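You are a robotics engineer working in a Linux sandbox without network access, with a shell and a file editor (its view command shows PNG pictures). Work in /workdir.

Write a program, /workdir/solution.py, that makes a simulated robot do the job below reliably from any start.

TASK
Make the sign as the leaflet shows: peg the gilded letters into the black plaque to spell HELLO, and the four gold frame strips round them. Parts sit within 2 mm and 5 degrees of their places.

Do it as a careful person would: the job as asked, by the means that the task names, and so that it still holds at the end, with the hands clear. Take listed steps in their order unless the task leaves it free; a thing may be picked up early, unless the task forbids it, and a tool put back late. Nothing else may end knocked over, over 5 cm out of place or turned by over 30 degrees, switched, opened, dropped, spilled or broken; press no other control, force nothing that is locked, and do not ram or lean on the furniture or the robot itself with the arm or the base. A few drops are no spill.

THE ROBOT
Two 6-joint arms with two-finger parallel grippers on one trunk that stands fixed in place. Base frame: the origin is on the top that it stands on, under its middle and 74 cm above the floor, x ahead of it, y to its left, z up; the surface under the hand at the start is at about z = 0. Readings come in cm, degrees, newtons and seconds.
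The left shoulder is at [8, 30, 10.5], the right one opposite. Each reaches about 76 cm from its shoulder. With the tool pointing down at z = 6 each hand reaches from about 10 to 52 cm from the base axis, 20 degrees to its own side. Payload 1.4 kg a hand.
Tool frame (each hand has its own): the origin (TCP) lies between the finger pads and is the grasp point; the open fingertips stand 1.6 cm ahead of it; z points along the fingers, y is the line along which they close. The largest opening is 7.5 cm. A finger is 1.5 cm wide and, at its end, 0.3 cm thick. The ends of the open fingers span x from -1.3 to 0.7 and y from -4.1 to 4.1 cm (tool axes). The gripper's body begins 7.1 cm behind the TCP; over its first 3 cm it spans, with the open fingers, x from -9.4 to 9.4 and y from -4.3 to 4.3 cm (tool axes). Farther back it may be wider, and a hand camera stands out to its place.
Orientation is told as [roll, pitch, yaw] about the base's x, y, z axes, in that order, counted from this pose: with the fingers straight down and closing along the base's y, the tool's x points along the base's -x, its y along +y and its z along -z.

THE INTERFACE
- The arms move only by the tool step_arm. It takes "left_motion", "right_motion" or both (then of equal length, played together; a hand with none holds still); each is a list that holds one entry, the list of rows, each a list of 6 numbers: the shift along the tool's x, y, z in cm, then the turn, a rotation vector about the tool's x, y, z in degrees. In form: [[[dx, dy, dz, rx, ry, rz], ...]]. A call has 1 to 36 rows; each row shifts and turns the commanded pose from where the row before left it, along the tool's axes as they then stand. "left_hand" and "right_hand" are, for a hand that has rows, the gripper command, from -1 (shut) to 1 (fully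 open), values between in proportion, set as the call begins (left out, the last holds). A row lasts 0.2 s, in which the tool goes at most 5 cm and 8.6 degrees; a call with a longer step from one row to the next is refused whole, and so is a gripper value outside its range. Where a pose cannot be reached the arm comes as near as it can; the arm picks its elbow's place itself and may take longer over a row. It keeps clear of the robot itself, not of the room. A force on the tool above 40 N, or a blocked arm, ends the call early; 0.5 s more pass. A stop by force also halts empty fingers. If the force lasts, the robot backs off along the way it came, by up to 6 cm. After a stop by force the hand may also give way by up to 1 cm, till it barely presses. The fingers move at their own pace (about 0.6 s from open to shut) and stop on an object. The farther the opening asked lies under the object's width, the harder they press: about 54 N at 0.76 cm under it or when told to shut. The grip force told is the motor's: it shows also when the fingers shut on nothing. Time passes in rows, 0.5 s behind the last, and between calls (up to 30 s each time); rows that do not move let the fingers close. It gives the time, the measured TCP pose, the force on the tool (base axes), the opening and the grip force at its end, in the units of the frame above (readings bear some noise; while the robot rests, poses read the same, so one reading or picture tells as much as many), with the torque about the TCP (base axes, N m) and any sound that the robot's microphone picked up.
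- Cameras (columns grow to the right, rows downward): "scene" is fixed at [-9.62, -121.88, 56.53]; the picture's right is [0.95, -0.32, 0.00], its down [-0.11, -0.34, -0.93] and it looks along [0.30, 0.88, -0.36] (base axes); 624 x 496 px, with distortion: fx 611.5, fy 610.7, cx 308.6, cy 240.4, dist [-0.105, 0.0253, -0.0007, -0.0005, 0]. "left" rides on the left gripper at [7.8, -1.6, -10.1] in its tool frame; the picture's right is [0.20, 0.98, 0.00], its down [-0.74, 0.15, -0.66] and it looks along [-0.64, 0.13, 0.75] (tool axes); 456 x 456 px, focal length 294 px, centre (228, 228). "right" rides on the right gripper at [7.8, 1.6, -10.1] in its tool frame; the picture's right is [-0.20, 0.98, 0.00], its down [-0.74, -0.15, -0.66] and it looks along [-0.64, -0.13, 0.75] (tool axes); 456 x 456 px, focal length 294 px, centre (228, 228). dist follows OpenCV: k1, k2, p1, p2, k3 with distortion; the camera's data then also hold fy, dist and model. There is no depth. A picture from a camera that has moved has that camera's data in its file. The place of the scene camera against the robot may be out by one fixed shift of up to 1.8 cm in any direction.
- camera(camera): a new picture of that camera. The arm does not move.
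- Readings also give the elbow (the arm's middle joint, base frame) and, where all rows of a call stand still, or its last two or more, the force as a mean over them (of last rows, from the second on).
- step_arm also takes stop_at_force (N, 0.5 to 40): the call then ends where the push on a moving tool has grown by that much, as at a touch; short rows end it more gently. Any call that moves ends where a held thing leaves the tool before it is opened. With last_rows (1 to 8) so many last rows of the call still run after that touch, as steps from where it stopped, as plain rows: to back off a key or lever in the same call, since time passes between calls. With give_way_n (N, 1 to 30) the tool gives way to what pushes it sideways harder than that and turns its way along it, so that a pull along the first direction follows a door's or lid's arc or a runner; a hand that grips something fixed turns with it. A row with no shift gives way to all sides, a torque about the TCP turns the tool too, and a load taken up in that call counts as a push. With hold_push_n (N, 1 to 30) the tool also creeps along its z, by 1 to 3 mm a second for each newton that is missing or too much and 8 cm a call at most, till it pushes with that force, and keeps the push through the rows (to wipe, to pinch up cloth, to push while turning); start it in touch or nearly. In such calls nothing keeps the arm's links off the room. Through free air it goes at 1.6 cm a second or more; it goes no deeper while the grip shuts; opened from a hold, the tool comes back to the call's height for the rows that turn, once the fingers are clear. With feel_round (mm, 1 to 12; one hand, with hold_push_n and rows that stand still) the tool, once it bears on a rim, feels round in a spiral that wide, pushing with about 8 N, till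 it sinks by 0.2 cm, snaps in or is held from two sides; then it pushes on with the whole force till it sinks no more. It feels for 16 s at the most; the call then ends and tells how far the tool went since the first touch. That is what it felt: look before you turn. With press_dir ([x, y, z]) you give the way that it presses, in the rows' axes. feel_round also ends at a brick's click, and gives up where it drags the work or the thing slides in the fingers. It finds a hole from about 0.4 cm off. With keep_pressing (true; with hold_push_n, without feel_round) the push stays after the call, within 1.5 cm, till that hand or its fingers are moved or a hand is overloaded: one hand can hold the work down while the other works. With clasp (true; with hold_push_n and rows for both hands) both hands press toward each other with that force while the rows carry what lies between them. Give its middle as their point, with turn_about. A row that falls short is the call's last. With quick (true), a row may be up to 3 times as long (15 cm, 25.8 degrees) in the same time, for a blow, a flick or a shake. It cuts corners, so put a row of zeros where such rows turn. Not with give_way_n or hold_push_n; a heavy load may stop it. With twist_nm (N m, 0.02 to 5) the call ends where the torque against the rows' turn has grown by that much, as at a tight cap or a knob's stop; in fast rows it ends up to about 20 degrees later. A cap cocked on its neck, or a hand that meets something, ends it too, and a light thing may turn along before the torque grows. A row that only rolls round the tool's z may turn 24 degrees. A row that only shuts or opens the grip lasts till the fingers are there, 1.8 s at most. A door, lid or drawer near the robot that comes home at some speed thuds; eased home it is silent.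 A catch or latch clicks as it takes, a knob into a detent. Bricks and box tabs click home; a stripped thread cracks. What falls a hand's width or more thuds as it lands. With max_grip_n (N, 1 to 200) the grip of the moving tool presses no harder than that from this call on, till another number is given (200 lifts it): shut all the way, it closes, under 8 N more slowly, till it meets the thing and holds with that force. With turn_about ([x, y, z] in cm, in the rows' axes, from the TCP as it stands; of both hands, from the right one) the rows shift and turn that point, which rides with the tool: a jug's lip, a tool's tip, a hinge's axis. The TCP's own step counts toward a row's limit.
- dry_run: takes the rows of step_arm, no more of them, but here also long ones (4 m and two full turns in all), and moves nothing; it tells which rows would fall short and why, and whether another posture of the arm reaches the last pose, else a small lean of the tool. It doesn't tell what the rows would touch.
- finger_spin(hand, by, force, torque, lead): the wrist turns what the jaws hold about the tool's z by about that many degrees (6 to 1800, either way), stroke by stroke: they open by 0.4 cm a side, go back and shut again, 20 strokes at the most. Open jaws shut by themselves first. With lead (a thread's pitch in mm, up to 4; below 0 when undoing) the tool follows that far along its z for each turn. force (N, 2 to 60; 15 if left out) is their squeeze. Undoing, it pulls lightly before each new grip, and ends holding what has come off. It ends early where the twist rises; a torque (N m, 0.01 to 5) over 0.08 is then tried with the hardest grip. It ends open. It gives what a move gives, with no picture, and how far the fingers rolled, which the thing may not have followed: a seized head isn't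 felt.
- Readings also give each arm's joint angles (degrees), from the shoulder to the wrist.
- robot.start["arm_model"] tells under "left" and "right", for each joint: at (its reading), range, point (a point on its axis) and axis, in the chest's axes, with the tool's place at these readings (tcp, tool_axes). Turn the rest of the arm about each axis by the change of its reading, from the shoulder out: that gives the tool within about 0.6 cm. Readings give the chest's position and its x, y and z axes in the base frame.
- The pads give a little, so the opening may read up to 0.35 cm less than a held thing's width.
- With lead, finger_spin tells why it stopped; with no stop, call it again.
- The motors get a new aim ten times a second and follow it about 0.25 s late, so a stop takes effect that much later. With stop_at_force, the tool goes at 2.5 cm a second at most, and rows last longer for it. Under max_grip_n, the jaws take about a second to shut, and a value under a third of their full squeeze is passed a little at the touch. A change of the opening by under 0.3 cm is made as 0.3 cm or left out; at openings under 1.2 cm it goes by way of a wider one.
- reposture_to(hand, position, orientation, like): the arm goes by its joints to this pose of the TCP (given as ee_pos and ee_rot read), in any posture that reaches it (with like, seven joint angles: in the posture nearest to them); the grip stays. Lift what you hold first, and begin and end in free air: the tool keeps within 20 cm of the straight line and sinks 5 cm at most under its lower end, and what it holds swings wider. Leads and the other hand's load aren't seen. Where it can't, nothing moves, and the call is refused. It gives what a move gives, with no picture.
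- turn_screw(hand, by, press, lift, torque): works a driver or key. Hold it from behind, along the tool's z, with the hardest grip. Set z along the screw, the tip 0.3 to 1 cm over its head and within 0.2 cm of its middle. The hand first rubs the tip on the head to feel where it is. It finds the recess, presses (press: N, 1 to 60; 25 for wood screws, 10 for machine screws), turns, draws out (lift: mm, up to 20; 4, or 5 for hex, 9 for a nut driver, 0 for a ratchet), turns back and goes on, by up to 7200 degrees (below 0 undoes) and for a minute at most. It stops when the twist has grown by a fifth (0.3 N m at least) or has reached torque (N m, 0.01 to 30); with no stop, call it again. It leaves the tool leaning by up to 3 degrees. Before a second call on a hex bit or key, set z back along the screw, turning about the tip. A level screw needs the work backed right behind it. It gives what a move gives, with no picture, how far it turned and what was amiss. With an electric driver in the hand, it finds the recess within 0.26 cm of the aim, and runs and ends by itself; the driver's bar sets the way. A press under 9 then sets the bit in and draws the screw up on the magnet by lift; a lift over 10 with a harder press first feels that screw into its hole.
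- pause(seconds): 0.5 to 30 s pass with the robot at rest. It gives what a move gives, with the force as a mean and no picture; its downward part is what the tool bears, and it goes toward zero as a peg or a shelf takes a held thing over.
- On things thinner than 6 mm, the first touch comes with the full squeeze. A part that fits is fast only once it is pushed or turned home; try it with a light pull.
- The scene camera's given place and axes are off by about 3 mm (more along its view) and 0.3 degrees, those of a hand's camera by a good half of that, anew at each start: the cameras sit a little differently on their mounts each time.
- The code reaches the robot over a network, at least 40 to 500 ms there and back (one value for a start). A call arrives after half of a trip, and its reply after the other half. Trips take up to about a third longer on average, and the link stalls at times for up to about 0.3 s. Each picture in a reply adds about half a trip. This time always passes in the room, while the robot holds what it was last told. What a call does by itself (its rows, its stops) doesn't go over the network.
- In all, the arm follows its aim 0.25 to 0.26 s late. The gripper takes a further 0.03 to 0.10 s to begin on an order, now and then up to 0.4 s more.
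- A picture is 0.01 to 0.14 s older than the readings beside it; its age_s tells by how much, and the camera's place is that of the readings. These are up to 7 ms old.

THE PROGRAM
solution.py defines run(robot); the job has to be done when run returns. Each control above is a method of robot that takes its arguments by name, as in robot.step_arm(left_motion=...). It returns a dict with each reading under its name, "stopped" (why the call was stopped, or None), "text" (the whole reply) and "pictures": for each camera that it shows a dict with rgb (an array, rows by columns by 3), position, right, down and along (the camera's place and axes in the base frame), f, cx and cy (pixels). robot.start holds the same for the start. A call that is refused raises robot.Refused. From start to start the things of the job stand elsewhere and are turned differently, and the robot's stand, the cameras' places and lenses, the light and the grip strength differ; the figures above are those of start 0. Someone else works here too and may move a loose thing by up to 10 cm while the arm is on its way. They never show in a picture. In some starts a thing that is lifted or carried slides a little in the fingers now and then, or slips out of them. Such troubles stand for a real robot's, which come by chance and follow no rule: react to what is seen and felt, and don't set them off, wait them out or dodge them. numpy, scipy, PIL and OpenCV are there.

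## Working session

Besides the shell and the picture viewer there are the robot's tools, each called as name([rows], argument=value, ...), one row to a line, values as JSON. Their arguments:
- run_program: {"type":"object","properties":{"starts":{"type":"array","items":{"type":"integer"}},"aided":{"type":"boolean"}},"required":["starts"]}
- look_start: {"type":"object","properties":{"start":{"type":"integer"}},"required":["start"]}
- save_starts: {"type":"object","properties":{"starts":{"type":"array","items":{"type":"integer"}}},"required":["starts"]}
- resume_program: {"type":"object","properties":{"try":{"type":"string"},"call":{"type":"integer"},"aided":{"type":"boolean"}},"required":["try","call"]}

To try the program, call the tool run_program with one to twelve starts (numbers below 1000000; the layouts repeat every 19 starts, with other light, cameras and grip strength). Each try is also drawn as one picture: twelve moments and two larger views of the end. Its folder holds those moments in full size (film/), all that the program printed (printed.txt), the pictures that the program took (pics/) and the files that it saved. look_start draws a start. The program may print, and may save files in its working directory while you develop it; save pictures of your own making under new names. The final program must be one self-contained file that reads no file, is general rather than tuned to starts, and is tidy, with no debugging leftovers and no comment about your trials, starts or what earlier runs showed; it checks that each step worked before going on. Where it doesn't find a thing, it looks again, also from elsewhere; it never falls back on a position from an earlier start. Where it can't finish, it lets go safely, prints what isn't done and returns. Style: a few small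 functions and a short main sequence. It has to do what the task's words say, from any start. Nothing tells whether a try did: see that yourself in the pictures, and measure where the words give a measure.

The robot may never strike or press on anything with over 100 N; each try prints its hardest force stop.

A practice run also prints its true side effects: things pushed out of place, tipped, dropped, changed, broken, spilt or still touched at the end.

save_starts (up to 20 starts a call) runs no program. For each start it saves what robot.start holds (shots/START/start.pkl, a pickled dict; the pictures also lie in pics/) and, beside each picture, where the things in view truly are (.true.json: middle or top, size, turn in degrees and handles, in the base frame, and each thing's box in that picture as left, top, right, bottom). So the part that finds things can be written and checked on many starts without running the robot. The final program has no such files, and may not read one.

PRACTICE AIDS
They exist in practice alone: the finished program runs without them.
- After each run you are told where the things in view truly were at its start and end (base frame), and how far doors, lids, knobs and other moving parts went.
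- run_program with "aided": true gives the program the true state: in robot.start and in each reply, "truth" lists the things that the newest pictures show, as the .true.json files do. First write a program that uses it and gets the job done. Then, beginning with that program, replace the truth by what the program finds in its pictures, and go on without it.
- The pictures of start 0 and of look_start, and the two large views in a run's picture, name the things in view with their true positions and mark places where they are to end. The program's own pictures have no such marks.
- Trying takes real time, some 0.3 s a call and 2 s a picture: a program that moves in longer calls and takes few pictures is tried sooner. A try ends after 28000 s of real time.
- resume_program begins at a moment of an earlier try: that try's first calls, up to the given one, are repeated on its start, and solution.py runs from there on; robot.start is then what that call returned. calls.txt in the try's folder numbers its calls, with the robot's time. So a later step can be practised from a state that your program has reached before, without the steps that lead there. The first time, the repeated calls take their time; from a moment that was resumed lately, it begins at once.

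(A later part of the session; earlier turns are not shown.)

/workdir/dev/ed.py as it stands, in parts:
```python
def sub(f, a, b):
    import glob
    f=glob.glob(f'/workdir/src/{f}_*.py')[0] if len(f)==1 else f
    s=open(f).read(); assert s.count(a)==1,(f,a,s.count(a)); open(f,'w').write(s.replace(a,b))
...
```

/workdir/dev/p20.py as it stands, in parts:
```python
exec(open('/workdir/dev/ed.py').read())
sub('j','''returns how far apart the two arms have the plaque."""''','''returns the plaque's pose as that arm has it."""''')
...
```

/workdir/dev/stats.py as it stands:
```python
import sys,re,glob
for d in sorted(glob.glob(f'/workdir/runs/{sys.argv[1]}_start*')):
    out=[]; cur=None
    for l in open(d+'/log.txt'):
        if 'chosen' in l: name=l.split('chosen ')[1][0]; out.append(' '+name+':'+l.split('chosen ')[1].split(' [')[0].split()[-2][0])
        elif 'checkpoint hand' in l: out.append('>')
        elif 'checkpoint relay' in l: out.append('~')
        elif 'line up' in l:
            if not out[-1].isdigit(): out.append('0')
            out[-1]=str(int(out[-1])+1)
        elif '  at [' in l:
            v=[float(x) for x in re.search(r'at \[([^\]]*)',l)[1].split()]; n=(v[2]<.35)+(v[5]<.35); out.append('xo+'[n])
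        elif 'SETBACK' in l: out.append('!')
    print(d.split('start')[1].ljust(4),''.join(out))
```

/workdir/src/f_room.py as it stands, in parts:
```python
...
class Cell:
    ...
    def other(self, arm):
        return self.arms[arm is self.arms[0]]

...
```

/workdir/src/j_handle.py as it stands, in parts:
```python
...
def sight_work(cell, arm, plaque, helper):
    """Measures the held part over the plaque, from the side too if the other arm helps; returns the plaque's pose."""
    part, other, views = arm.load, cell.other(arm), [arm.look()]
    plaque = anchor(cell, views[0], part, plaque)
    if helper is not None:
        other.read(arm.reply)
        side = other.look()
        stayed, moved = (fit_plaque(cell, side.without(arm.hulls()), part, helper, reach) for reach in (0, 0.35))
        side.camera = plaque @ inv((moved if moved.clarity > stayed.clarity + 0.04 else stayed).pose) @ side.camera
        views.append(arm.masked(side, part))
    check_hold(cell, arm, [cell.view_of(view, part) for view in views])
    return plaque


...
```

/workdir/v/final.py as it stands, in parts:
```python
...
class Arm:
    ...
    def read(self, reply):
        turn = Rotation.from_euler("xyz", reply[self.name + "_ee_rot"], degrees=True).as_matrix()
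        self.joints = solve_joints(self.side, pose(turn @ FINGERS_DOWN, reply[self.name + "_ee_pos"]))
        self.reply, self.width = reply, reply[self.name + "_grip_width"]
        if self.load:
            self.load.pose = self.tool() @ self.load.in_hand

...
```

```bash
cd /workdir && cat > dev/p21.py <<'E'
exec(open('/workdir/dev/ed.py').read())
sub('j','        other.read(arm.reply)\n','        other.read(max(arm.reply, other.reply, key=lambda reply: reply["t"]))\n')
E
python dev/p21.py && grep -n 'other.read' src/*.py && cut -c1-200 runs/025_start68/log.txt | head -60; cat dev/build.sh dev/final.sh; cat src/i_plan.py src/g_calibration.py
```

```text
src/j_handle.py:183:        other.read(max(arm.reply, other.reply, key=lambda reply: reply["t"]))
[586 0] == checkpoint short strip
[586 0] chosen short strip right -195.9 [  0.     0.     2.05 180.    -0.     0.  ] 1.2 part [ 24.8  -14.88   2.28   0.62  -3.27 179.2 ]
[591 1029] sight [-0.02 -0.15 -0.01 -0.31 -0.   -0.34] 0.79 0.81
[593 1030] sight [-0.    0.04 -0.02 -0.38 -0.01  0.04] 0.79 0.81
[595 1034] gripped 1.2 1.09 60.1 [-0.    0.01  0.15 -0.33  0.01  0.13] [1.5 1.7 1.9]
[597 1036]   sign [ 0.07 -0.05 -0.04  0.18 -0.6   0.36] 0.76 12 0.7
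[600 1038]   in hand [-0.26 -0.07 -0.    0.01  0.01 -0.12] 0.58 0.83
[600 1038] == checkpoint peg
[604 1046]   sign [-0.06  0.02  0.02  0.25  0.12  0.17] 0.67 13 0.3
[605 1046]   sign [ 0.07 -0.04 -0.05  0.13 -0.65  0.32] 0.71 8 0.7
[606 1046]   sign [-0.29  0.01  0.    0.    0.    0.17] 0.0 0 0
[606 1046]   sign [-0.29  0.01  0.    0.    0.    0.17] 0.0 0 0.35
[606 1046]   in hand [-0.64 -0.07  0.19  0.43 -1.33 -0.42] 0.54 0.89
[608 1049]   sign [ 0.08 -0.02 -0.1   0.1  -0.55  0.38] 0.67 3 0.7
[609 1049]   sign [-0.09  0.04  0.02  0.22  0.11  0.04] 0.67 9 0
[609 1049]   sign [-0.09  0.04  0.02  0.22  0.11  0.04] 0.67 9 0.35
[609 1049]   in hand [ 0.67  0.03 -0.3   0.26  0.93  0.43] 0.55 0.76
[609 1049] line up [ 0.69 -0.03  0.21  0.69 -0.06  0.26] [-0.3 -0.9  1.2]
[611 1052]   sign [ 0.09 -0.03 -0.1   0.11 -0.59  0.4 ] 0.71 8 0.7
[612 1052]   sign [-0.07  0.03  0.02  0.25  0.07  0.06] 0.66 3 0
[612 1052]   sign [-0.07  0.03  0.02  0.25  0.07  0.06] 0.66 3 0.35
[612 1052]   in hand [ 0.02  0.07 -0.12 -0.16 -0.38 -0.08] 0.56 0.77
[612 1052] line up [ 0.02 -0.06  0.17  0.02 -0.03  0.14] [ 0.6 -1.3  1.8]
[614 1054]   sign [ 0.01 -0.02 -0.09  0.03 -0.53  0.14] 0.69 7 0.7
[615 1054]   sign [-0.09  0.03  0.02  0.27  0.19  0.01] 0.67 5 0
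[615 1054]   sign [-0.09  0.03  0.02  0.27  0.19  0.01] 0.67 5 0.35
[615 1054]   in hand [ 0.02  0.01 -0.08 -0.1   0.19 -0.25] 0.56 0.76
[615 1054]   at [-0.01 -0.03 -0.   -0.01  0.03 -0.03] [3.  0.6 9.8]
[617 1061]   stopped: stopped in row 5 (right hand): the force on the tool changed by as much as was asked; the commanded pose now lies on the row's line, as far along as the tool got
[617 1061]   pushed [ 0.12  0.    0.01  0.12  0.04 -0.02] [3.3 1.6 8.4]
[622 1066]   sign [ 0.06 -0.11  0.04  0.02 -0.68 -0.15] 0.75 19 0.7
[624 1070]   sign [ 0.14 -0.2   0.11  0.01  0.1   0.14] 0.74 1 0.7
[624 1070] seated short strip [0.06 0.02] 0.76 0.85; [0.07 0.05] 0.74 0.85; [0.86 0.81] 0.37 0.71; flip 2.6
[624 1070] == checkpoint done
[627 1079]   sign [ 0.14 -0.01 -0.    0.07 -0.52 -0.01] 0.76 -17 0.7
[630 1087]   sign [ 0.08  0.1   0.04  0.33 -0.97  0.14] 0.75 -19 0.7
[632 1089]   sign [ 0.1  -0.09  0.02  0.03 -0.56  0.04] 0.73 -6 0.7
[632 1089] seated E [-0.02  0.01] 0.70 1.00; [-0.02  0.01] 0.70 1.00; [0.78 0.41] 0.39 0.99; flip 2.5
[632 1089] seated O [-0.   -0.01] 0.71 1.00; [ 0. -0.] 0.71 1.00; [-0.01  0.04] 0.70 1.00; flip 2.6
[632 1089] seated L [0.01 0.03] 0.67 1.00; [0.01 0.04] 0.67 1.00; [-0.01  0.09] 0.67 1.00; flip 10.6
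[632 1089] seated L [0.   0.01] 0.69 1.00; [0.01 0.02] 0.69 1.00; [-0.01  0.07] 0.70 1.00; flip 11.3
[632 1089] seated long strip [0.   0.02] 0.69 0.87; [0.01 0.02] 0.69 0.87; [0.44 0.22] 0.64 0.86; flip 2.4
[632 1089] seated long strip [-0.1  -0.09] 0.91 0.84; [-0.08 -0.07] 0.91 0.84; [-0.16 -0.07] 0.91 0.85; flip 2.6
[632 1089] seated H [ 0.02 -0.01] 0.69 1.00; [0.03 0.  ] 0.69 1.00; [ 0.16 -0.03] 0.60 1.00; flip 2.4
[632 1089] seated short strip [0.01 0.02] 0.72 0.81; [0.03 0.04] 0.71 0.81; [0.15 0.36] 0.45 0.76; flip 2.2
[632 1089] seated short strip [-0.02 -0.02] 0.71 0.74; [0. 0.] 0.70 0.74; [1.02 0.9 ] 0.47 0.59; flip 2.2
[633 1096] cpu 7
#!/bin/bash
# [R="dir call"] dev/build.sh [experiment.py] : src/* + experiment + recorder -> solution.py  (R = resume from a checkpoint)
cd /workdir; cat src/*.py "$@" dev/hook.py > solution.py
if [ -n "$R" ]; then set -- $R; echo "RESUME = ('$1', $2)" >> solution.py; fi
python -m py_compile solution.py && wc -l solution.py
#!/bin/bash
# dev/final.sh [out] : src/* without the '# DEV' lines -> solution.py
cd /workdir; python - "${1:-solution.py}" <<'P'
import glob,sys,re
parts=[''.join(l for l in open(f) if not l.rstrip().endswith('# DEV')).strip('\n') for f in sorted(glob.glob('src/*.py'))]
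open(sys.argv[1],'w').write('\n\n\n'.join(parts)+'\n')
P
python -m py_compile "${1:-solution.py}" && python dev/lint.py "${1:-solution.py}"
# ---------------------------------------------------------------------------------------- planning

# A way for an arm to hold a part: the tool's pose in the part's frame, the width pinched, and a cost.
Hold = collections.namedtuple("Hold", "arm tool width cost")
# What to do with a hold: peg the part into a seat, or pass it to the taking hold, at a meeting or else by the table.
Way = collections.namedtuple("Way", "cost hold seat taking meeting", defaults=[None] * 4)
PAD = grid([-0.4, 0, 0.4], [0], np.arange(-0.4, 1.5, 0.2))
GRIP_ROOM, RELEASE_ROOM, STANDOFF = 1.4, 0.6, 4.5
HANDOVER_COST, RELAY_COST = 12, 18
MEETINGS = pose(orientations(15), grid([22, 32], [-9, 0, 9], [15, 22, 30])[:, None]).reshape(-1, 4, 4)


@functools.cache
def all_holds(arm, shape):
    """Every hold in which both pads bear well on the part and nothing else touches it."""
    holds = []
    for (k, (x, y, axis, width)), way, turn, depth in itertools.product(
            enumerate(shape.pinches), (1, -1), range(0, 360, 15), (0.15, 0.42, 1.0)):
        along = rot(turn * axis) @ (X if axis[2] else -Z)
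        tool = pose(np.transpose([np.cross(way * axis, along), way * axis, along]),
                    (x, y, THICK / 2) + (depth - 1.5) * along)
        bearing = min((shape.distance(apply(tool, PAD + side * (width / 2 - 0.1) * Y)) < 0).sum() for side in (1, -1))
        skin = apply(inv(tool), shape.skin)
        if bearing >= 11 and body_distance(skin, arm.side).min() > 1 and finger_distance(skin, width + 0.3).min() > 0.1:
            holds.append(Hold(arm, tool, width, 30 / min(bearing, 20) + (k >= shape.firm) + 0.1 * k))
    return holds


def reach_cost(cell, hold, T, part, room, overrun):
    """The cost of having the hand at a part with this pose, among the things on the table; it may be infinite.

    On the way in and out the joints may overrun their limits by so much, which is made good by leaning.
    """
    arm, tool = hold.arm, T @ hold.tool
    lean = angle(tool[:3, 2], -Z)
    if lean > 60:
        return np.inf
    tools = np.array([tool, tool @ shift(-STANDOFF * Z), over(tool, LIFT)])
    q = solve_joints(arm.side, inv(twist(arm.errors[:6])) @ tools) - arm.errors[6:12]
    margin = (joint_margin(q) + (0, overrun + 3, overrun)).min()
    spare = cell.finger_room(arm, tool, hold.width + room, part) if margin > 0 else -np.inf
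    gap = cell.air_gap(arm, within_limits(q, 2), True, -3, hold.width + room).min() if spare > -0.15 else -np.inf
    if gap < -0.5:
        return np.inf
    tight = 0.15 / max(spare, 0.1) + 60 * max(0.1 - spare, 0) + 8 * max(1.2 - gap, 0)
    return (lean / 25) ** 2 + 15 / (margin + 0.5) + tight + cell.whim()


def pegging(cell, hold, part, seat):
    """The way to peg the part in with this hold, the better way round if it fits both; its cost may be infinite."""
    tool, gold = hold.tool, part.shape.colour == "gold"
    askew = norm((tool[:3, 3] + tool[:3, 2] - part.shape.pegs.mean(0))[:2])
    if angle(tool[:3, 2], -Z) > 40 or abs(tool[2, 1]) > 0.3 or askew > 2.8:
        return Way(np.inf)
    stretch = max(norm((cell.plaque @ seat)[:2, 3] - (6, 30 * hold.arm.side)) - 43, 0)
    cost = hold.cost + askew + 20 * max(askew - 2.1, 0) + stretch / 2 + gold * (5 * max(2 - tool[2, 3], 0) + stretch)
    return cheapest(Way(cost + reach_cost(cell, hold, cell.plaque @ T, part, RELEASE_ROOM, 0), hold, T)
                    for T in seat @ np.array(part.shape.twins))


def relay(cell, hold, wanted):
    """The way by the table, to be picked up in a wanted hold; a last resort unless the part comes to lie upright."""
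    if wanted and angle(hold.tool[:3, 2], -Z) < 40:
        return Way(hold.cost + RELAY_COST + wanted[0].cost + cell.whim(), hold, None, wanted[0])
    return Way(hold.cost + 80, hold)


def cheapest(ways):
    return min(ways, key=lambda way: way.cost, default=Way(np.inf))


def priced(holds, price):
    """The holds that have a finite price, with it added to their cost, the cheapest first."""
    holds = [hold._replace(cost=hold.cost + price(hold)) for hold in holds]
    return sorted((hold for hold in holds if np.isfinite(hold.cost)), key=lambda hold: hold.cost)


def hands_gap(first, second):
    """The clearance between two hands on one part, with their fingers shut or open."""
    if angle(first.tool[:3, 2], second.tool[:3, 2]) < 55:
        return 0
    gaps = []
    for a, b in ((first, second), (second, first)):
        points = np.vstack([hand_points(b.arm.side, b.width + room) for room in (0, GRIP_ROOM)])
        points = apply(inv(a.tool) @ b.tool, points)
        gaps += [body_distance(points, a.arm.side).min() / 4]
        gaps += [finger_distance(points, a.width + room).min() for room in (0, GRIP_ROOM)]
    return min(gaps)


@functools.cache
def meeting_tools(arm):
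    """The tool poses in which the arm can offer a part, and its joint margins there."""
    margins = joint_margin(solve_joints(arm.side, MEETINGS) - arm.errors[6:12])
    return MEETINGS[margins > 8], margins[margins > 8]


def meeting(cell, part, giving, taking):
    """The cost and the part's pose for passing it from one hold to another; the cost may be infinite."""
    tools, margins = meeting_tools(giving.arm)
    poses = tools @ inv(giving.tool)
    for hold, back in ((taking, 0), (taking, STANDOFF), (giving, STANDOFF)):
        q = solve_joints(hold.arm.side, poses @ hold.tool @ shift(-back * Z)) - hold.arm.errors[6:12]
        margins = np.minimum(margins, joint_margin(q))
        poses, margins = poses[margins > 8], margins[margins > 8]
    costs = 30 / margins + poses[:, 2, 3] / 10 + cell.whim(len(poses)) / 4
    for k in np.argsort(costs)[:12]:
        pair = copy.copy(cell)
        pair.arms = [copy.copy(arm) for arm in cell.arms]
        for arm, hold in zip(pair.arms, (giving, taking)[::giving.arm.side]):
            arm.load, arm.width = None, hold.width + GRIP_ROOM
            arm.joints = arm.joints_for(poses[k] @ hold.tool @ shift(-STANDOFF * Z))
        skin = apply(poses[k], part.shape.skin)
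        if (min(cell.tall_distance(skin).min(), skin[:, 2].min() - HEADROOM) > 2
                and all(pair.air_gap(arm, arm.joints[None])[0] > 2 for arm in pair.arms)):
            return costs[k], poses[k]
    return np.inf, None


def handovers(cell, part, holds, wanted):
    """Ways to pass the part from one of the holds to a wanted one."""
    pairs = sorted(((a, b) for a in holds for b in wanted if a.arm is not b.arm), key=lambda p: p[0].cost + p[1].cost)
    roomy = ((a, b, gap) for a, b in pairs[:4000] if (gap := hands_gap(a, b)) > 0.4)
    for giving, taking, gap in itertools.islice(roomy, 40):
        cost, T = meeting(cell, part, giving, taking)
        if T is not None:
            yield Way(giving.cost + taking.cost + cost + 1 / gap + HANDOVER_COST - 4, giving, None, taking, T)


def plan(cell, part, seat, holds):
    """The best way on from one of these holds, which come with the cheapest first."""
    def onward(hold):
        partners = (goal for goal in wanted if goal.arm is not hold.arm and hands_gap(hold, goal) > 0.5)
        return next((goal.cost + HANDOVER_COST for goal in partners), np.inf)

    best = cheapest(pegging(cell, hold, part, seat) for hold in holds)
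    if holds and best.cost > holds[0].cost + 5 + HANDOVER_COST:
        every = [hold for arm in cell.arms for hold in all_holds(arm, part.shape)]
        wanted = priced(every, lambda hold: pegging(cell, hold, part, seat).cost - hold.cost)
        best = cheapest([best, *handovers(cell, part, holds, wanted), *(relay(cell, hold, wanted) for hold in holds)])
        if best.cost > holds[0].cost + 10 + 2 * HANDOVER_COST:
            best = cheapest([best, *handovers(cell, part, holds, priced(every, onward))])
    return best


def plan_pick(cell, part, seat):
    every = [hold for arm in cell.arms for hold in all_holds(arm, part.shape)]
    return plan(cell, part, seat, priced(every, lambda hold: reach_cost(cell, hold, part.pose, part, GRIP_ROOM, 10)))


# ------------------------------------------------------------------------------------- calibration


def dark_spots(view):
    """The middles of the small dark patches on a dark ground."""
    grey = view.image.mean(2)
    ground = cv2.medianBlur(grey.astype(np.uint8), 21).astype(np.float32)
    depth = 1 - (cv2.GaussianBlur(grey, (0, 0), 0.7) + 3) / (ground + 3)
    _, _, stats, middles = cv2.connectedComponentsWithStats(((depth > 0.25) & (ground < 90)).astype(np.uint8))
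    round_ = (stats[:, 4] > 5) & (stats[:, 4] < 250) & (stats[:, 2:4].max(1) < 2.5 * stats[:, 2:4].min(1))
    black = cv2.blur(view.maps["black"], (13, 13))
    return middles[round_ & (lookup(view.free, middles) > 0.99) & (lookup(black, middles) > 0.35)]


def sight_plaque(view):
    """The plaque's pose as its holes show it, with the word running to the robot's right, or None."""
    spots = dark_spots(view)
    if not 8 < len(spots) < 60:
        return None
    places, best = view.on_level(spots, PLAQUE_TOP), (0, None)
    for turn in rot(np.arange(-180, 0, 2)[:, None] * Z):
        shifts = (places[:, None] - HOLES @ turn.T).astype(np.float32)
        trials = shifts[:, 2:8].reshape(-1, 3)
        votes = np.maximum(1 - norm(trials[:, None, None] - shifts, axis=3).min(1) / 1.2, 0).sum(1)
        if votes.max() > best[0]:
            best = votes.max(), pose(turn, trials[votes.argmax()])
    T = best[1]
    for reach in (12, 8, 5, 3, 1.5, 1):
        misses = norm(view.project(apply(T, HOLES))[:, None] - spots, axis=2)
        found = misses.min(1) < reach
        if found.sum() < 9 or reach < 2 and found[10:].sum() < 3:
            return None
        holes, pixels = HOLES[found], spots[misses.argmin(1)[found]]
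        T = T @ twist(least_squares(lambda x: (view.project(apply(T @ twist(x), holes)) - pixels).ravel(),
                                    np.zeros(6), loss="soft_l1").x)
    return T if angle(T[:3, 2], Z) < 12 else None


def fingertip_pixel(grey, guess):
    """The top of the dark fingertip that shows near the guessed pixel."""
    left, top = np.round(guess).astype(int) - (18, 16)
    patch = cv2.resize(grey[top:top + 40, left:left + 36], None, fx=4, fy=4, interpolation=cv2.INTER_CUBIC)
    dark = patch < (np.percentile(patch, 5) + np.median(patch[:40])) / 2
    count, labels = cv2.connectedComponents(dark.astype(np.uint8))
    rows, columns = np.nonzero(labels == np.bincount(labels[-1], minlength=count + 1)[1:].argmax() + 1)
    if len(rows) < 100:
        return guess
    return np.array([columns[rows < rows[6] + 16].mean(), rows[6]]) / 4 - 0.375 + (left, top)


def fit_arms(cell, sightings):
    """Finds the errors of both arms, and the plaque's place, that make all pictures of it agree."""
    data, first = [], cell.plaque
    for arm in cell.arms:
        joints, views, plaques = zip(*sightings[arm])
        tips = FINGERTIP * [[1, -1, 1], [1, 1, 1]] + np.outer([-0.5, 0.5], arm.width * Y)
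        grey = np.percentile([view.image.max(2) for view in views], 75, axis=0).astype(np.float32)
        pixels = np.array([fingertip_pixel(grey, p) for p in views[0].project(apply(views[0].tool, tips))])
        data.append((arm, np.array(joints), np.array(plaques), tips, (pixels - views[0].centre) / views[0].focal))

    def misfits(x):
        cell.plaque = first @ twist(np.r_[x[:2], 0, 0, 0, x[2]])
        rows = []
        for (arm, joints, plaques, tips, rays), errors in zip(data, x[3:].reshape(2, -1)):
            arm.errors = errors
            off = untwist(inv(cell.plaque) @ arm.tool(joints) @ arm.camera() @ plaques)
            local = apply(inv(arm.camera()), tips)
            rows += [(off / (0.05, 0.05, 0.06, 0.25, 0.15, 0.12)).ravel(), errors / DOUBT,
                     (local[:, :2] / local[:, 2:] - rays).ravel() / 0.0012]
        return np.concatenate(rows)

    start = np.concatenate([np.zeros(3)] + [arm.errors for arm in cell.arms])
    rough = least_squares(misfits, start, max_nfev=4).x
    misfits(least_squares(misfits, rough, loss="soft_l1", f_scale=2, max_nfev=10).x)


def level(T):
    return pose(rot(np.degrees(np.arctan2(T[1, 0], T[0, 0])) * Z), (T[0, 3], T[1, 3], PLAQUE_TOP))


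def find_plaque(cell, arm):
    for centre in grid([28, 20, 38], [0, 12, -12]):
        area = grid([-6, 6], [-16, 16], [PLAQUE_TOP]) + np.r_[centre, 0]
        options, sights = viewpoints(arm, area, 34)
        found = sight_plaque(look_from(cell, arm, options, angle(sights, -Z)))
        if found is not None:
            return level(found)
    raise Setback("the plaque is nowhere to be seen")


def sight_plaque_often(cell, arm, count):
    """Pictures of the plaque from unlike postures: joints, view and the plaque in the camera's frame."""
    sightings, tried = [], [arm.joints]
    while len(sightings) < count:
        if len(tried) > 3 * count:
            raise Setback("the plaque's holes do not show")
        holes = HOLES[HOLES[:, 0] * (len(tried) % 3 - 1) > -4]
        options, sights = viewpoints(arm, apply(cell.plaque, holes), RANDOM.uniform(22, 30))
        novelty = norm(options[:, None] - np.array(tried), axis=2).min(1)
        view = look_from(cell, arm, options, 2 * np.maximum(angle(sights, -Z) - 45, 0) - 0.3 * novelty)
        tried.append(arm.joints)
        found = sight_plaque(view)
        if found is not None:
            sightings.append((arm.joints, view, inv(view.camera) @ found))
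    return sightings


def calibrate(cell):
    sightings = {}
    for arm in cell.arms:
        park(cell, cell.other(arm))
        if cell.plaque is None:
            cell.plaque = find_plaque(cell, arm)
        sightings[arm] = sight_plaque_often(cell, arm, 13)
    fit_arms(cell, sightings)
    cell.board = cell.plaque
```

```bash
cd /workdir && dev/build.sh && tail -3 solution.py
```

```text
1946 solution.py
    except Exception:
        log(traceback.format_exc()); print(traceback.format_exc()[-700:])
    log('cpu', round(time.process_time() - t))
```

run_program(starts=[76,77,78,79,80,81,82,83,84,85,86,87])

```text
start 76: the program ran to its end; ended at 1232 s after 657 calls; force stops 0; side effects: none; picture: runs/026_start76/film.png
truly, at the start (base frame, cm): gilded letter middle [26.0, -36.7, 2.2], turned 0.0 degrees; gilded letter middle [19.7, 13.6, 1.2], turned 35.0 degrees; gilded letter middle [17.7, 28.0, 1.1], turned -165.0 degrees; gilded letter middle [47.0, 34.0, 0.8], turned 21.0 degrees; gilded letter middle [38.5, 15.5, 2.4], turned -23.0 degrees; long frame strip middle [40.7, -5.0, 2.4], turned -90.0 degrees; long frame strip middle [45.3, -7.5, 2.4], turned -83.0 degrees; short frame strip middle [40.6, -44.7, 1.1], turned 166.0 degrees; short frame strip middle [37.0, -29.4, 2.3], turned -147.0 degrees; black sign plaque middle [30.1, -5.0, 1.8], turned -90.0 degrees; sign leaflet middle [62.3, -9.8, 13.3], turned -87.0 degrees; sign project board middle [35.7, -5.0, 1.1], turned -90.0 degrees; thread spool middle [65.7, 62.0, 2.2], turned 90.0 degrees
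truly, at the end (base frame, cm): gilded letter middle [30.3, 4.8, 2.7], turned 90.0 degrees; gilded letter middle [30.2, -0.1, 2.7], turned -90.0 degrees; gilded letter middle [30.2, -4.9, 2.7], turned -90.0 degrees; gilded letter middle [30.2, -9.7, 2.7], turned -90.0 degrees; gilded letter middle [30.2, -14.4, 2.7], turned -90.0 degrees; long frame strip middle [25.2, -4.8, 2.7], turned -90.0 degrees; long frame strip middle [35.3, -4.8, 2.7], turned 90.0 degrees; short frame strip middle [30.3, -19.3, 2.7], turned 0.0 degrees; short frame strip middle [30.2, 9.5, 2.7], turned 180.0 degrees
199 Setback: the H is not home
309 Setback: the L slipped out of the fingers
The sign is made.

start 77: the program ran to its end; ended at 971 s after 525 calls; force stops 0; side effects: none; picture: runs/026_start77/film.png
truly, at the start (base frame, cm): gilded letter middle [42.2, -31.3, 1.6], turned 20.0 degrees; gilded letter middle [45.2, 43.7, 1.1], turned -1.0 degrees; gilded letter middle [24.8, 40.4, 1.7], turned 169.0 degrees; gilded letter middle [35.4, 43.6, 1.8], turned 68.0 degrees; gilded letter middle [25.1, 28.0, 2.2], turned -175.0 degrees; long frame strip middle [40.7, 5.0, 2.4], turned -90.0 degrees; long frame strip middle [45.5, 5.0, 2.4], turned 90.0 degrees; short frame strip middle [34.8, -21.1, 2.3], turned 4.0 degrees; short frame strip middle [36.3, -14.2, 2.3], turned -174.0 degrees; sign project board middle [35.7, 5.0, 1.1], turned -90.0 degrees; black sign plaque middle [30.1, 5.0, 1.8], turned -90.0 degrees; sign leaflet middle [61.3, 1.4, 13.3], turned -87.0 degrees; masking tape middle [64.7, -62.0, 1.3], turned 110.0 degrees
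truly, at the end (base frame, cm): gilded letter middle [30.1, 14.6, 2.7], turned 90.0 degrees; gilded letter middle [30.1, 9.8, 2.7], turned -91.0 degrees; gilded letter middle [30.0, 5.0, 2.7], turned -90.0 degrees; gilded letter middle [30.1, 0.3, 2.7], turned -90.0 degrees; gilded letter middle [30.1, -4.6, 2.7], turned 91.0 degrees; long frame strip middle [25.0, 5.0, 2.7], turned -90.0 degrees; long frame strip middle [35.1, 5.0, 2.7], turned 90.0 degrees; short frame strip middle [30.0, -9.4, 2.7], turned 0.0 degrees; short frame strip middle [30.0, 19.4, 2.7], turned -180.0 degrees
The sign is made.

start 78: the program ran to its end; ended at 978 s after 580 calls; force stops 0; side effects: none; picture: runs/026_start78/film.png
truly, at the start (base frame, cm): gilded letter middle [24.7, -35.7, 2.2], turned -160.0 degrees; gilded letter middle [46.7, 33.0, 1.1], turned -89.0 degrees; gilded letter middle [19.4, 19.1, 1.1], turned -177.0 degrees; gilded letter middle [53.8, 24.4, 1.1], turned 11.0 degrees; long frame strip middle [40.7, -5.0, 2.4], turned -90.0 degrees; long frame strip middle [45.5, -5.0, 2.4], turned 90.0 degrees; short frame strip middle [40.1, -29.1, 1.7], turned -92.0 degrees; short frame strip middle [39.3, -39.0, 2.2], turned 155.0 degrees; black sign plaque middle [30.1, -5.0, 1.8], turned -90.0 degrees; sign leaflet middle [62.6, -9.8, 13.3], turned -91.0 degrees; sign project board middle [35.7, -5.0, 1.1], turned -90.0 degrees; thread spool middle [65.7, 62.0, 2.2], turned 90.0 degrees
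truly, at the end (base frame, cm): gilded letter middle [30.1, 4.5, 2.7], turned -90.0 degrees; gilded letter middle [30.1, -0.2, 2.7], turned -90.0 degrees; gilded letter middle [30.1, -5.0, 2.7], turned -90.0 degrees; gilded letter middle [30.1, -9.9, 2.7], turned -90.0 degrees; gilded letter middle [30.1, -14.6, 2.7], turned -89.0 degrees; long frame strip middle [25.1, -5.0, 2.7], turned -90.0 degrees; long frame strip middle [35.1, -5.0, 2.7], turned 90.0 degrees; short frame strip middle [30.1, 9.4, 2.7], turned -179.0 degrees; short frame strip middle [30.2, -19.4, 2.7], turned 0.0 degrees
The sign is made.

start 79: the program ran to its end; ended at 1051 s after 558 calls; force stops 0; side effects: none; picture: runs/026_start79/film.png
truly, at the start (base frame, cm): gilded letter middle [29.4, -38.3, 2.2], turned 124.0 degrees; gilded letter middle [20.3, 24.5, 1.1], turned 165.0 degrees; gilded letter middle [51.7, 20.5, 1.1], turned -80.0 degrees; gilded letter middle [27.8, 34.6, 1.1], turned 101.0 degrees; gilded letter middle [36.3, 35.6, 1.1], turned -151.0 degrees; long frame strip middle [40.7, -5.0, 2.4], turned -90.0 degrees; long frame strip middle [45.5, -5.0, 2.4], turned 90.0 degrees; short frame strip middle [37.2, -43.5, 1.3], turned 136.0 degrees; short frame strip middle [37.6, -23.9, 1.7], turned 161.0 degrees; black sign plaque middle [30.1, -5.0, 1.8], turned -90.0 degrees; sign project board middle [35.7, -5.0, 1.1], turned -90.0 degrees; sign leaflet middle [61.5, -7.7, 13.3], turned -93.0 degrees
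truly, at the end (base frame, cm): gilded letter middle [30.1, 4.6, 2.7], turned 90.0 degrees; gilded letter middle [30.1, -0.2, 2.7], turned -90.0 degrees; gilded letter middle [30.1, -9.8, 2.7], turned -91.0 degrees; gilded letter middle [30.1, -5.0, 2.7], turned -90.0 degrees; gilded letter middle [30.1, -14.6, 2.7], turned 90.0 degrees; long frame strip middle [25.1, -5.0, 2.7], turned -90.0 degrees; long frame strip middle [35.1, -5.0, 2.7], turned 90.0 degrees; short frame strip middle [30.1, -19.4, 2.7], turned 0.0 degrees; short frame strip middle [30.1, 9.4, 2.7], turned -179.0 degrees
The sign is made.

start 80: the program ran to its end; ended at 1081 s after 554 calls; force stops 0; side effects: none; picture: runs/026_start80/film.png
truly, at the start (base frame, cm): gilded letter middle [27.9, -27.9, 2.2], turned 122.0 degrees; gilded letter middle [48.0, 38.3, 1.7], turned -128.0 degrees; gilded letter middle [23.4, 40.3, 1.7], turned 38.0 degrees; gilded letter middle [38.4, 45.6, 1.8], turned -67.0 degrees; gilded letter middle [24.7, 28.7, 2.3], turned 79.0 degrees; long frame strip middle [40.7, 5.0, 2.4], turned -90.0 degrees; long frame strip middle [45.5, 5.0, 2.4], turned 90.0 degrees; short frame strip middle [33.2, -19.5, 2.4], turned 37.0 degrees; short frame strip middle [38.1, -27.3, 2.2], turned -160.0 degrees; black sign plaque middle [30.1, 5.0, 1.8], turned -90.0 degrees; sign leaflet middle [62.0, 1.4, 13.3], turned -89.0 degrees; sign project board middle [35.7, 5.0, 1.1], turned -90.0 degrees; masking tape middle [64.7, -62.0, 1.3], turned 110.0 degrees
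truly, at the end (base frame, cm): gilded letter middle [30.1, 14.5, 2.7], turned -90.0 degrees; gilded letter middle [30.1, 9.7, 2.7], turned -90.0 degrees; gilded letter middle [30.1, 4.9, 2.7], turned -91.0 degrees; gilded letter middle [30.1, 0.1, 2.7], turned -90.0 degrees; gilded letter middle [30.1, -4.7, 2.7], turned -90.0 degrees; long frame strip middle [25.1, 4.9, 2.7], turned -90.0 degrees; long frame strip middle [35.1, 5.0, 2.7], turned 90.0 degrees; short frame strip middle [30.1, -9.5, 2.7], turned 0.0 degrees; short frame strip middle [30.1, 19.3, 2.7], turned -180.0 degrees
The sign is made.

start 81: the program ran to its end; ended at 959 s after 557 calls; force stops 0; side effects: none; picture: runs/026_start81/film.png
truly, at the start (base frame, cm): gilded letter middle [46.7, 34.6, 2.2], turned -156.0 degrees; gilded letter middle [45.4, 44.2, 1.1], turned 116.0 degrees; gilded letter middle [24.7, 26.0, 2.2], turned -174.0 degrees; long frame strip middle [40.7, 5.0, 2.4], turned -90.0 degrees; long frame strip middle [45.5, 5.0, 2.4], turned 90.0 degrees; short frame strip middle [46.0, -27.3, 2.2], turned -155.0 degrees; short frame strip middle [36.5, -27.9, 1.7], turned -88.0 degrees; sign project board middle [35.7, 5.0, 1.1], turned -90.0 degrees; black sign plaque middle [30.1, 5.0, 1.8], turned -90.0 degrees; sign leaflet middle [62.5, 5.2, 13.3], turned -91.0 degrees; masking tape middle [64.7, -62.0, 1.3], turned 110.0 degrees
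truly, at the end (base frame, cm): gilded letter middle [30.1, 14.6, 2.7], turned -90.0 degrees; gilded letter middle [30.2, 9.8, 2.7], turned -90.0 degrees; gilded letter middle [30.1, 5.0, 2.7], turned -90.0 degrees; gilded letter middle [30.1, 0.2, 2.7], turned -90.0 degrees; gilded letter middle [30.2, -4.7, 2.7], turned 90.0 degrees; long frame strip middle [25.1, 4.9, 2.7], turned -90.0 degrees; long frame strip middle [35.2, 5.0, 2.7], turned 90.0 degrees; short frame strip middle [30.2, -9.5, 2.7], turned 0.0 degrees; short frame strip middle [30.1, 19.3, 2.7], turned -180.0 degrees
The sign is made.

start 82: the program ran to its end; ended at 1042 s after 597 calls; force stops 0; side effects: none; picture: runs/026_start82/film.png
truly, at the start (base frame, cm): gilded letter middle [35.4, -43.8, 2.2], turned 17.0 degrees; gilded letter middle [48.4, 10.4, 1.7], turned 49.0 degrees; gilded letter middle [28.1, 24.1, 1.8], turned 17.0 degrees; gilded letter middle [43.8, 23.2, 1.8], turned 85.0 degrees; gilded letter middle [19.4, 8.7, 1.1], turned -55.0 degrees; long frame strip middle [39.8, -16.6, 2.4], turned 95.0 degrees; long frame strip middle [45.5, -15.0, 2.4], turned 90.0 degrees; short frame strip middle [48.6, -39.7, 1.7], turned 11.0 degrees; short frame strip middle [17.5, -38.1, 1.1], turned -130.0 degrees; thread spool middle [65.7, 52.0, 2.2], turned 90.0 degrees; black sign plaque middle [30.1, -15.0, 1.8], turned -90.0 degrees; sign project board middle [35.7, -15.0, 1.1], turned -90.0 degrees
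truly, at the end (base frame, cm): gilded letter middle [30.1, -5.5, 2.7], turned 90.0 degrees; gilded letter middle [30.1, -10.3, 2.7], turned -90.0 degrees; gilded letter middle [30.2, -19.8, 2.7], turned -90.0 degrees; gilded letter middle [30.2, -15.1, 2.7], turned -91.0 degrees; gilded letter middle [30.2, -24.7, 2.7], turned -90.0 degrees; long frame strip middle [25.2, -15.0, 2.7], turned -90.0 degrees; long frame strip middle [35.2, -15.1, 2.7], turned 90.0 degrees; short frame strip middle [30.1, -29.5, 2.7], turned 0.0 degrees; black sign plaque middle [30.2, -15.1, 1.8], turned -90.0 degrees
The sign is made.

start 83: the program ran to its end; ended at 1051 s after 562 calls; force stops 0; side effects: none; picture: runs/026_start83/film.png
truly, at the start (base frame, cm): gilded letter middle [41.8, -38.3, 2.2], turned 94.0 degrees; gilded letter middle [51.3, 30.3, 1.8], turned 16.0 degrees; gilded letter middle [36.8, 33.9, 1.1], turned 72.0 degrees; gilded letter middle [26.2, 35.4, 1.1], turned 19.0 degrees; long frame strip middle [40.7, -5.0, 2.4], turned -90.0 degrees; long frame strip middle [45.5, -5.0, 2.4], turned 90.0 degrees; short frame strip middle [46.5, -28.3, 2.3], turned -177.0 degrees; short frame strip middle [24.0, -36.0, 1.7], turned 156.0 degrees; black sign plaque middle [30.1, -5.0, 1.8], turned -90.0 degrees; sign project board middle [35.7, -5.0, 1.1], turned -90.0 degrees; sign leaflet middle [62.4, -4.6, 13.3], turned -89.0 degrees; thread spool middle [65.7, 62.0, 2.2], turned 90.0 degrees
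truly, at the end (base frame, cm): gilded letter middle [30.1, 4.5, 2.7], turned 90.0 degrees; gilded letter middle [30.1, -0.3, 2.7], turned -90.0 degrees; gilded letter middle [30.1, -9.8, 2.7], turned -90.0 degrees; gilded letter middle [30.1, -5.1, 2.7], turned -90.0 degrees; gilded letter middle [30.1, -14.6, 2.7], turned 90.0 degrees; long frame strip middle [25.1, -5.1, 2.7], turned -90.0 degrees; long frame strip middle [35.1, -5.0, 2.7], turned 90.0 degrees; short frame strip middle [30.1, 9.3, 2.7], turned -180.0 degrees; short frame strip middle [30.1, -19.4, 2.7], turned 0.0 degrees
The sign is made.

start 84: the program ran to its end; ended at 893 s after 515 calls; force stops 0; side effects: none; picture: runs/026_start84/film.png
truly, at the start (base frame, cm): gilded letter middle [25.9, -33.7, 2.2], turned -165.0 degrees; gilded letter middle [38.1, 33.5, 1.1], turned -74.0 degrees; gilded letter middle [29.6, 34.9, 1.1], turned 94.0 degrees; gilded letter middle [46.8, 21.5, 2.2], turned -34.0 degrees; gilded letter middle [22.7, 17.5, 1.7], turned -108.0 degrees; long frame strip middle [40.7, -5.0, 2.4], turned -90.0 degrees; long frame strip middle [45.5, -5.0, 2.4], turned 90.0 degrees; short frame strip middle [36.8, -48.0, 0.6], turned 165.0 degrees; short frame strip middle [43.3, -23.4, 2.2], turned 178.0 degrees; black sign plaque middle [30.1, -5.0, 1.8], turned -90.0 degrees; sign project board middle [35.7, -5.0, 1.1], turned -90.0 degrees; sign leaflet middle [62.0, -3.0, 13.3], turned -92.0 degrees
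truly, at the end (base frame, cm): gilded letter middle [30.2, 4.6, 2.7], turned -90.0 degrees; gilded letter middle [30.1, -0.2, 2.7], turned -90.0 degrees; gilded letter middle [30.1, -9.8, 2.7], turned -90.0 degrees; gilded letter middle [30.1, -5.0, 2.7], turned -90.0 degrees; gilded letter middle [30.1, -14.6, 2.7], turned -91.0 degrees; long frame strip middle [25.1, -5.0, 2.7], turned -90.0 degrees; long frame strip middle [35.1, -5.0, 2.7], turned 90.0 degrees; short frame strip middle [30.2, -19.4, 2.7], turned 0.0 degrees; short frame strip middle [30.2, 9.4, 2.7], turned 180.0 degrees
The sign is made.

start 85: the program ran to its end; ended at 980 s after 571 calls; force stops 0; side effects: none; picture: runs/026_start85/film.png
truly, at the start (base frame, cm): gilded letter middle [26.5, -30.8, 2.2], turned 41.0 degrees; gilded letter middle [47.1, 32.6, 1.7], turned -126.0 degrees; gilded letter middle [29.1, 43.5, 1.8], turned -61.0 degrees; gilded letter middle [19.6, 23.7, 1.8], turned -78.0 degrees; gilded letter middle [41.6, 39.9, 1.1], turned -171.0 degrees; long frame strip middle [40.7, 0.0, 2.4], turned -90.0 degrees; long frame strip middle [45.5, 0.0, 2.4], turned 90.0 degrees; short frame strip middle [19.8, -22.2, 1.1], turned -103.0 degrees; short frame strip middle [35.5, -32.8, 2.2], turned -63.0 degrees; sign project board middle [35.7, 0.0, 1.1], turned -90.0 degrees; black sign plaque middle [30.1, 0.0, 1.8], turned -90.0 degrees; sign leaflet middle [62.8, 2.3, 13.3], turned -91.0 degrees
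truly, at the end (base frame, cm): gilded letter middle [30.1, 9.5, 2.7], turned 90.0 degrees; gilded letter middle [30.1, 4.8, 2.7], turned -90.0 degrees; gilded letter middle [30.1, -0.1, 2.7], turned -90.0 degrees; gilded letter middle [30.1, -4.9, 2.7], turned -90.0 degrees; gilded letter middle [30.1, -9.7, 2.7], turned 90.0 degrees; long frame strip middle [25.1, -0.1, 2.7], turned -90.0 degrees; long frame strip middle [35.2, 0.0, 2.7], turned 90.0 degrees; short frame strip middle [30.1, 14.3, 2.7], turned -180.0 degrees
245 Setback: the L slipped out of the fingers
The sign is made.

start 86: the program ran to its end; ended at 860 s after 504 calls; force stops 0; side effects: none; picture: runs/026_start86/film.png
truly, at the start (base frame, cm): gilded letter middle [34.0, 44.2, 1.1], turned 34.0 degrees; gilded letter middle [52.2, 35.1, 1.1], turned 13.0 degrees; gilded letter middle [37.1, 24.9, 2.2], turned 45.0 degrees; gilded letter middle [21.8, 28.4, 1.6], turned -76.0 degrees; long frame strip middle [40.7, 5.0, 2.4], turned -90.0 degrees; long frame strip middle [45.5, 5.0, 2.4], turned 90.0 degrees; short frame strip middle [32.3, -26.4, 1.7], turned -160.0 degrees; short frame strip middle [45.5, -30.5, 1.7], turned -91.0 degrees; sign project board middle [35.7, 5.0, 1.1], turned -90.0 degrees; black sign plaque middle [30.1, 5.0, 1.8], turned -90.0 degrees; sign leaflet middle [62.7, 4.3, 13.3], turned -89.0 degrees; masking tape middle [64.7, -62.0, 1.3], turned 110.0 degrees
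truly, at the end (base frame, cm): gilded letter middle [30.1, 14.6, 2.7], turned -90.0 degrees; gilded letter middle [30.1, 9.8, 2.7], turned -90.0 degrees; gilded letter middle [30.1, 0.2, 2.7], turned -91.0 degrees; gilded letter middle [30.1, 5.0, 2.7], turned -90.0 degrees; gilded letter middle [30.2, -4.6, 2.7], turned 90.0 degrees; long frame strip middle [25.1, 5.0, 2.7], turned -90.0 degrees; long frame strip middle [35.1, 5.0, 2.7], turned 90.0 degrees; short frame strip middle [30.1, 19.4, 2.7], turned -180.0 degrees; short frame strip middle [30.1, -9.4, 2.7], turned 0.0 degrees
The sign is made.

start 87: the program ran to its end; ended at 932 s after 545 calls; force stops 0; side effects: none; picture: runs/026_start87/film.png
truly, at the start (base frame, cm): gilded letter middle [40.6, -33.8, 2.2], turned 164.0 degrees; gilded letter middle [12.9, 20.6, 1.1], turned -169.0 degrees; gilded letter middle [44.2, 25.8, 1.7], turned -88.0 degrees; gilded letter middle [44.8, 34.7, 1.8], turned -175.0 degrees; gilded letter middle [32.2, 38.5, 1.6], turned -11.0 degrees; long frame strip middle [35.7, 0.0, 2.4], turned -90.0 degrees; long frame strip middle [44.1, -4.2, 1.7], turned 87.0 degrees; short frame strip middle [18.9, -23.1, 1.7], turned 120.0 degrees; short frame strip middle [28.8, -32.0, 1.7], turned 3.0 degrees; sign project board middle [30.7, 0.0, 1.1], turned -90.0 degrees; sign leaflet middle [56.7, -2.5, 13.3], turned -90.0 degrees; black sign plaque middle [25.1, 0.0, 1.8], turned -90.0 degrees; masking tape middle [59.7, -67.0, 1.3], turned 110.0 degrees; thread spool middle [60.7, 67.0, 2.2], turned 90.0 degrees
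truly, at the end (base frame, cm): gilded letter middle [25.1, 9.5, 2.7], turned 90.0 degrees; gilded letter middle [25.1, 4.8, 2.7], turned -90.0 degrees; gilded letter middle [25.1, 0.0, 2.7], turned -91.0 degrees; gilded letter middle [25.1, -4.8, 2.7], turned -90.0 degrees; gilded letter middle [25.1, -9.6, 2.7], turned -89.0 degrees; long frame strip middle [20.1, 0.0, 2.7], turned -90.0 degrees; long frame strip middle [30.1, 0.0, 2.7], turned 90.0 degrees; short frame strip middle [25.1, -14.4, 2.7], turned 0.0 degrees; short frame strip middle [25.0, 14.3, 2.7], turned -180.0 degrees
The sign is made.
```

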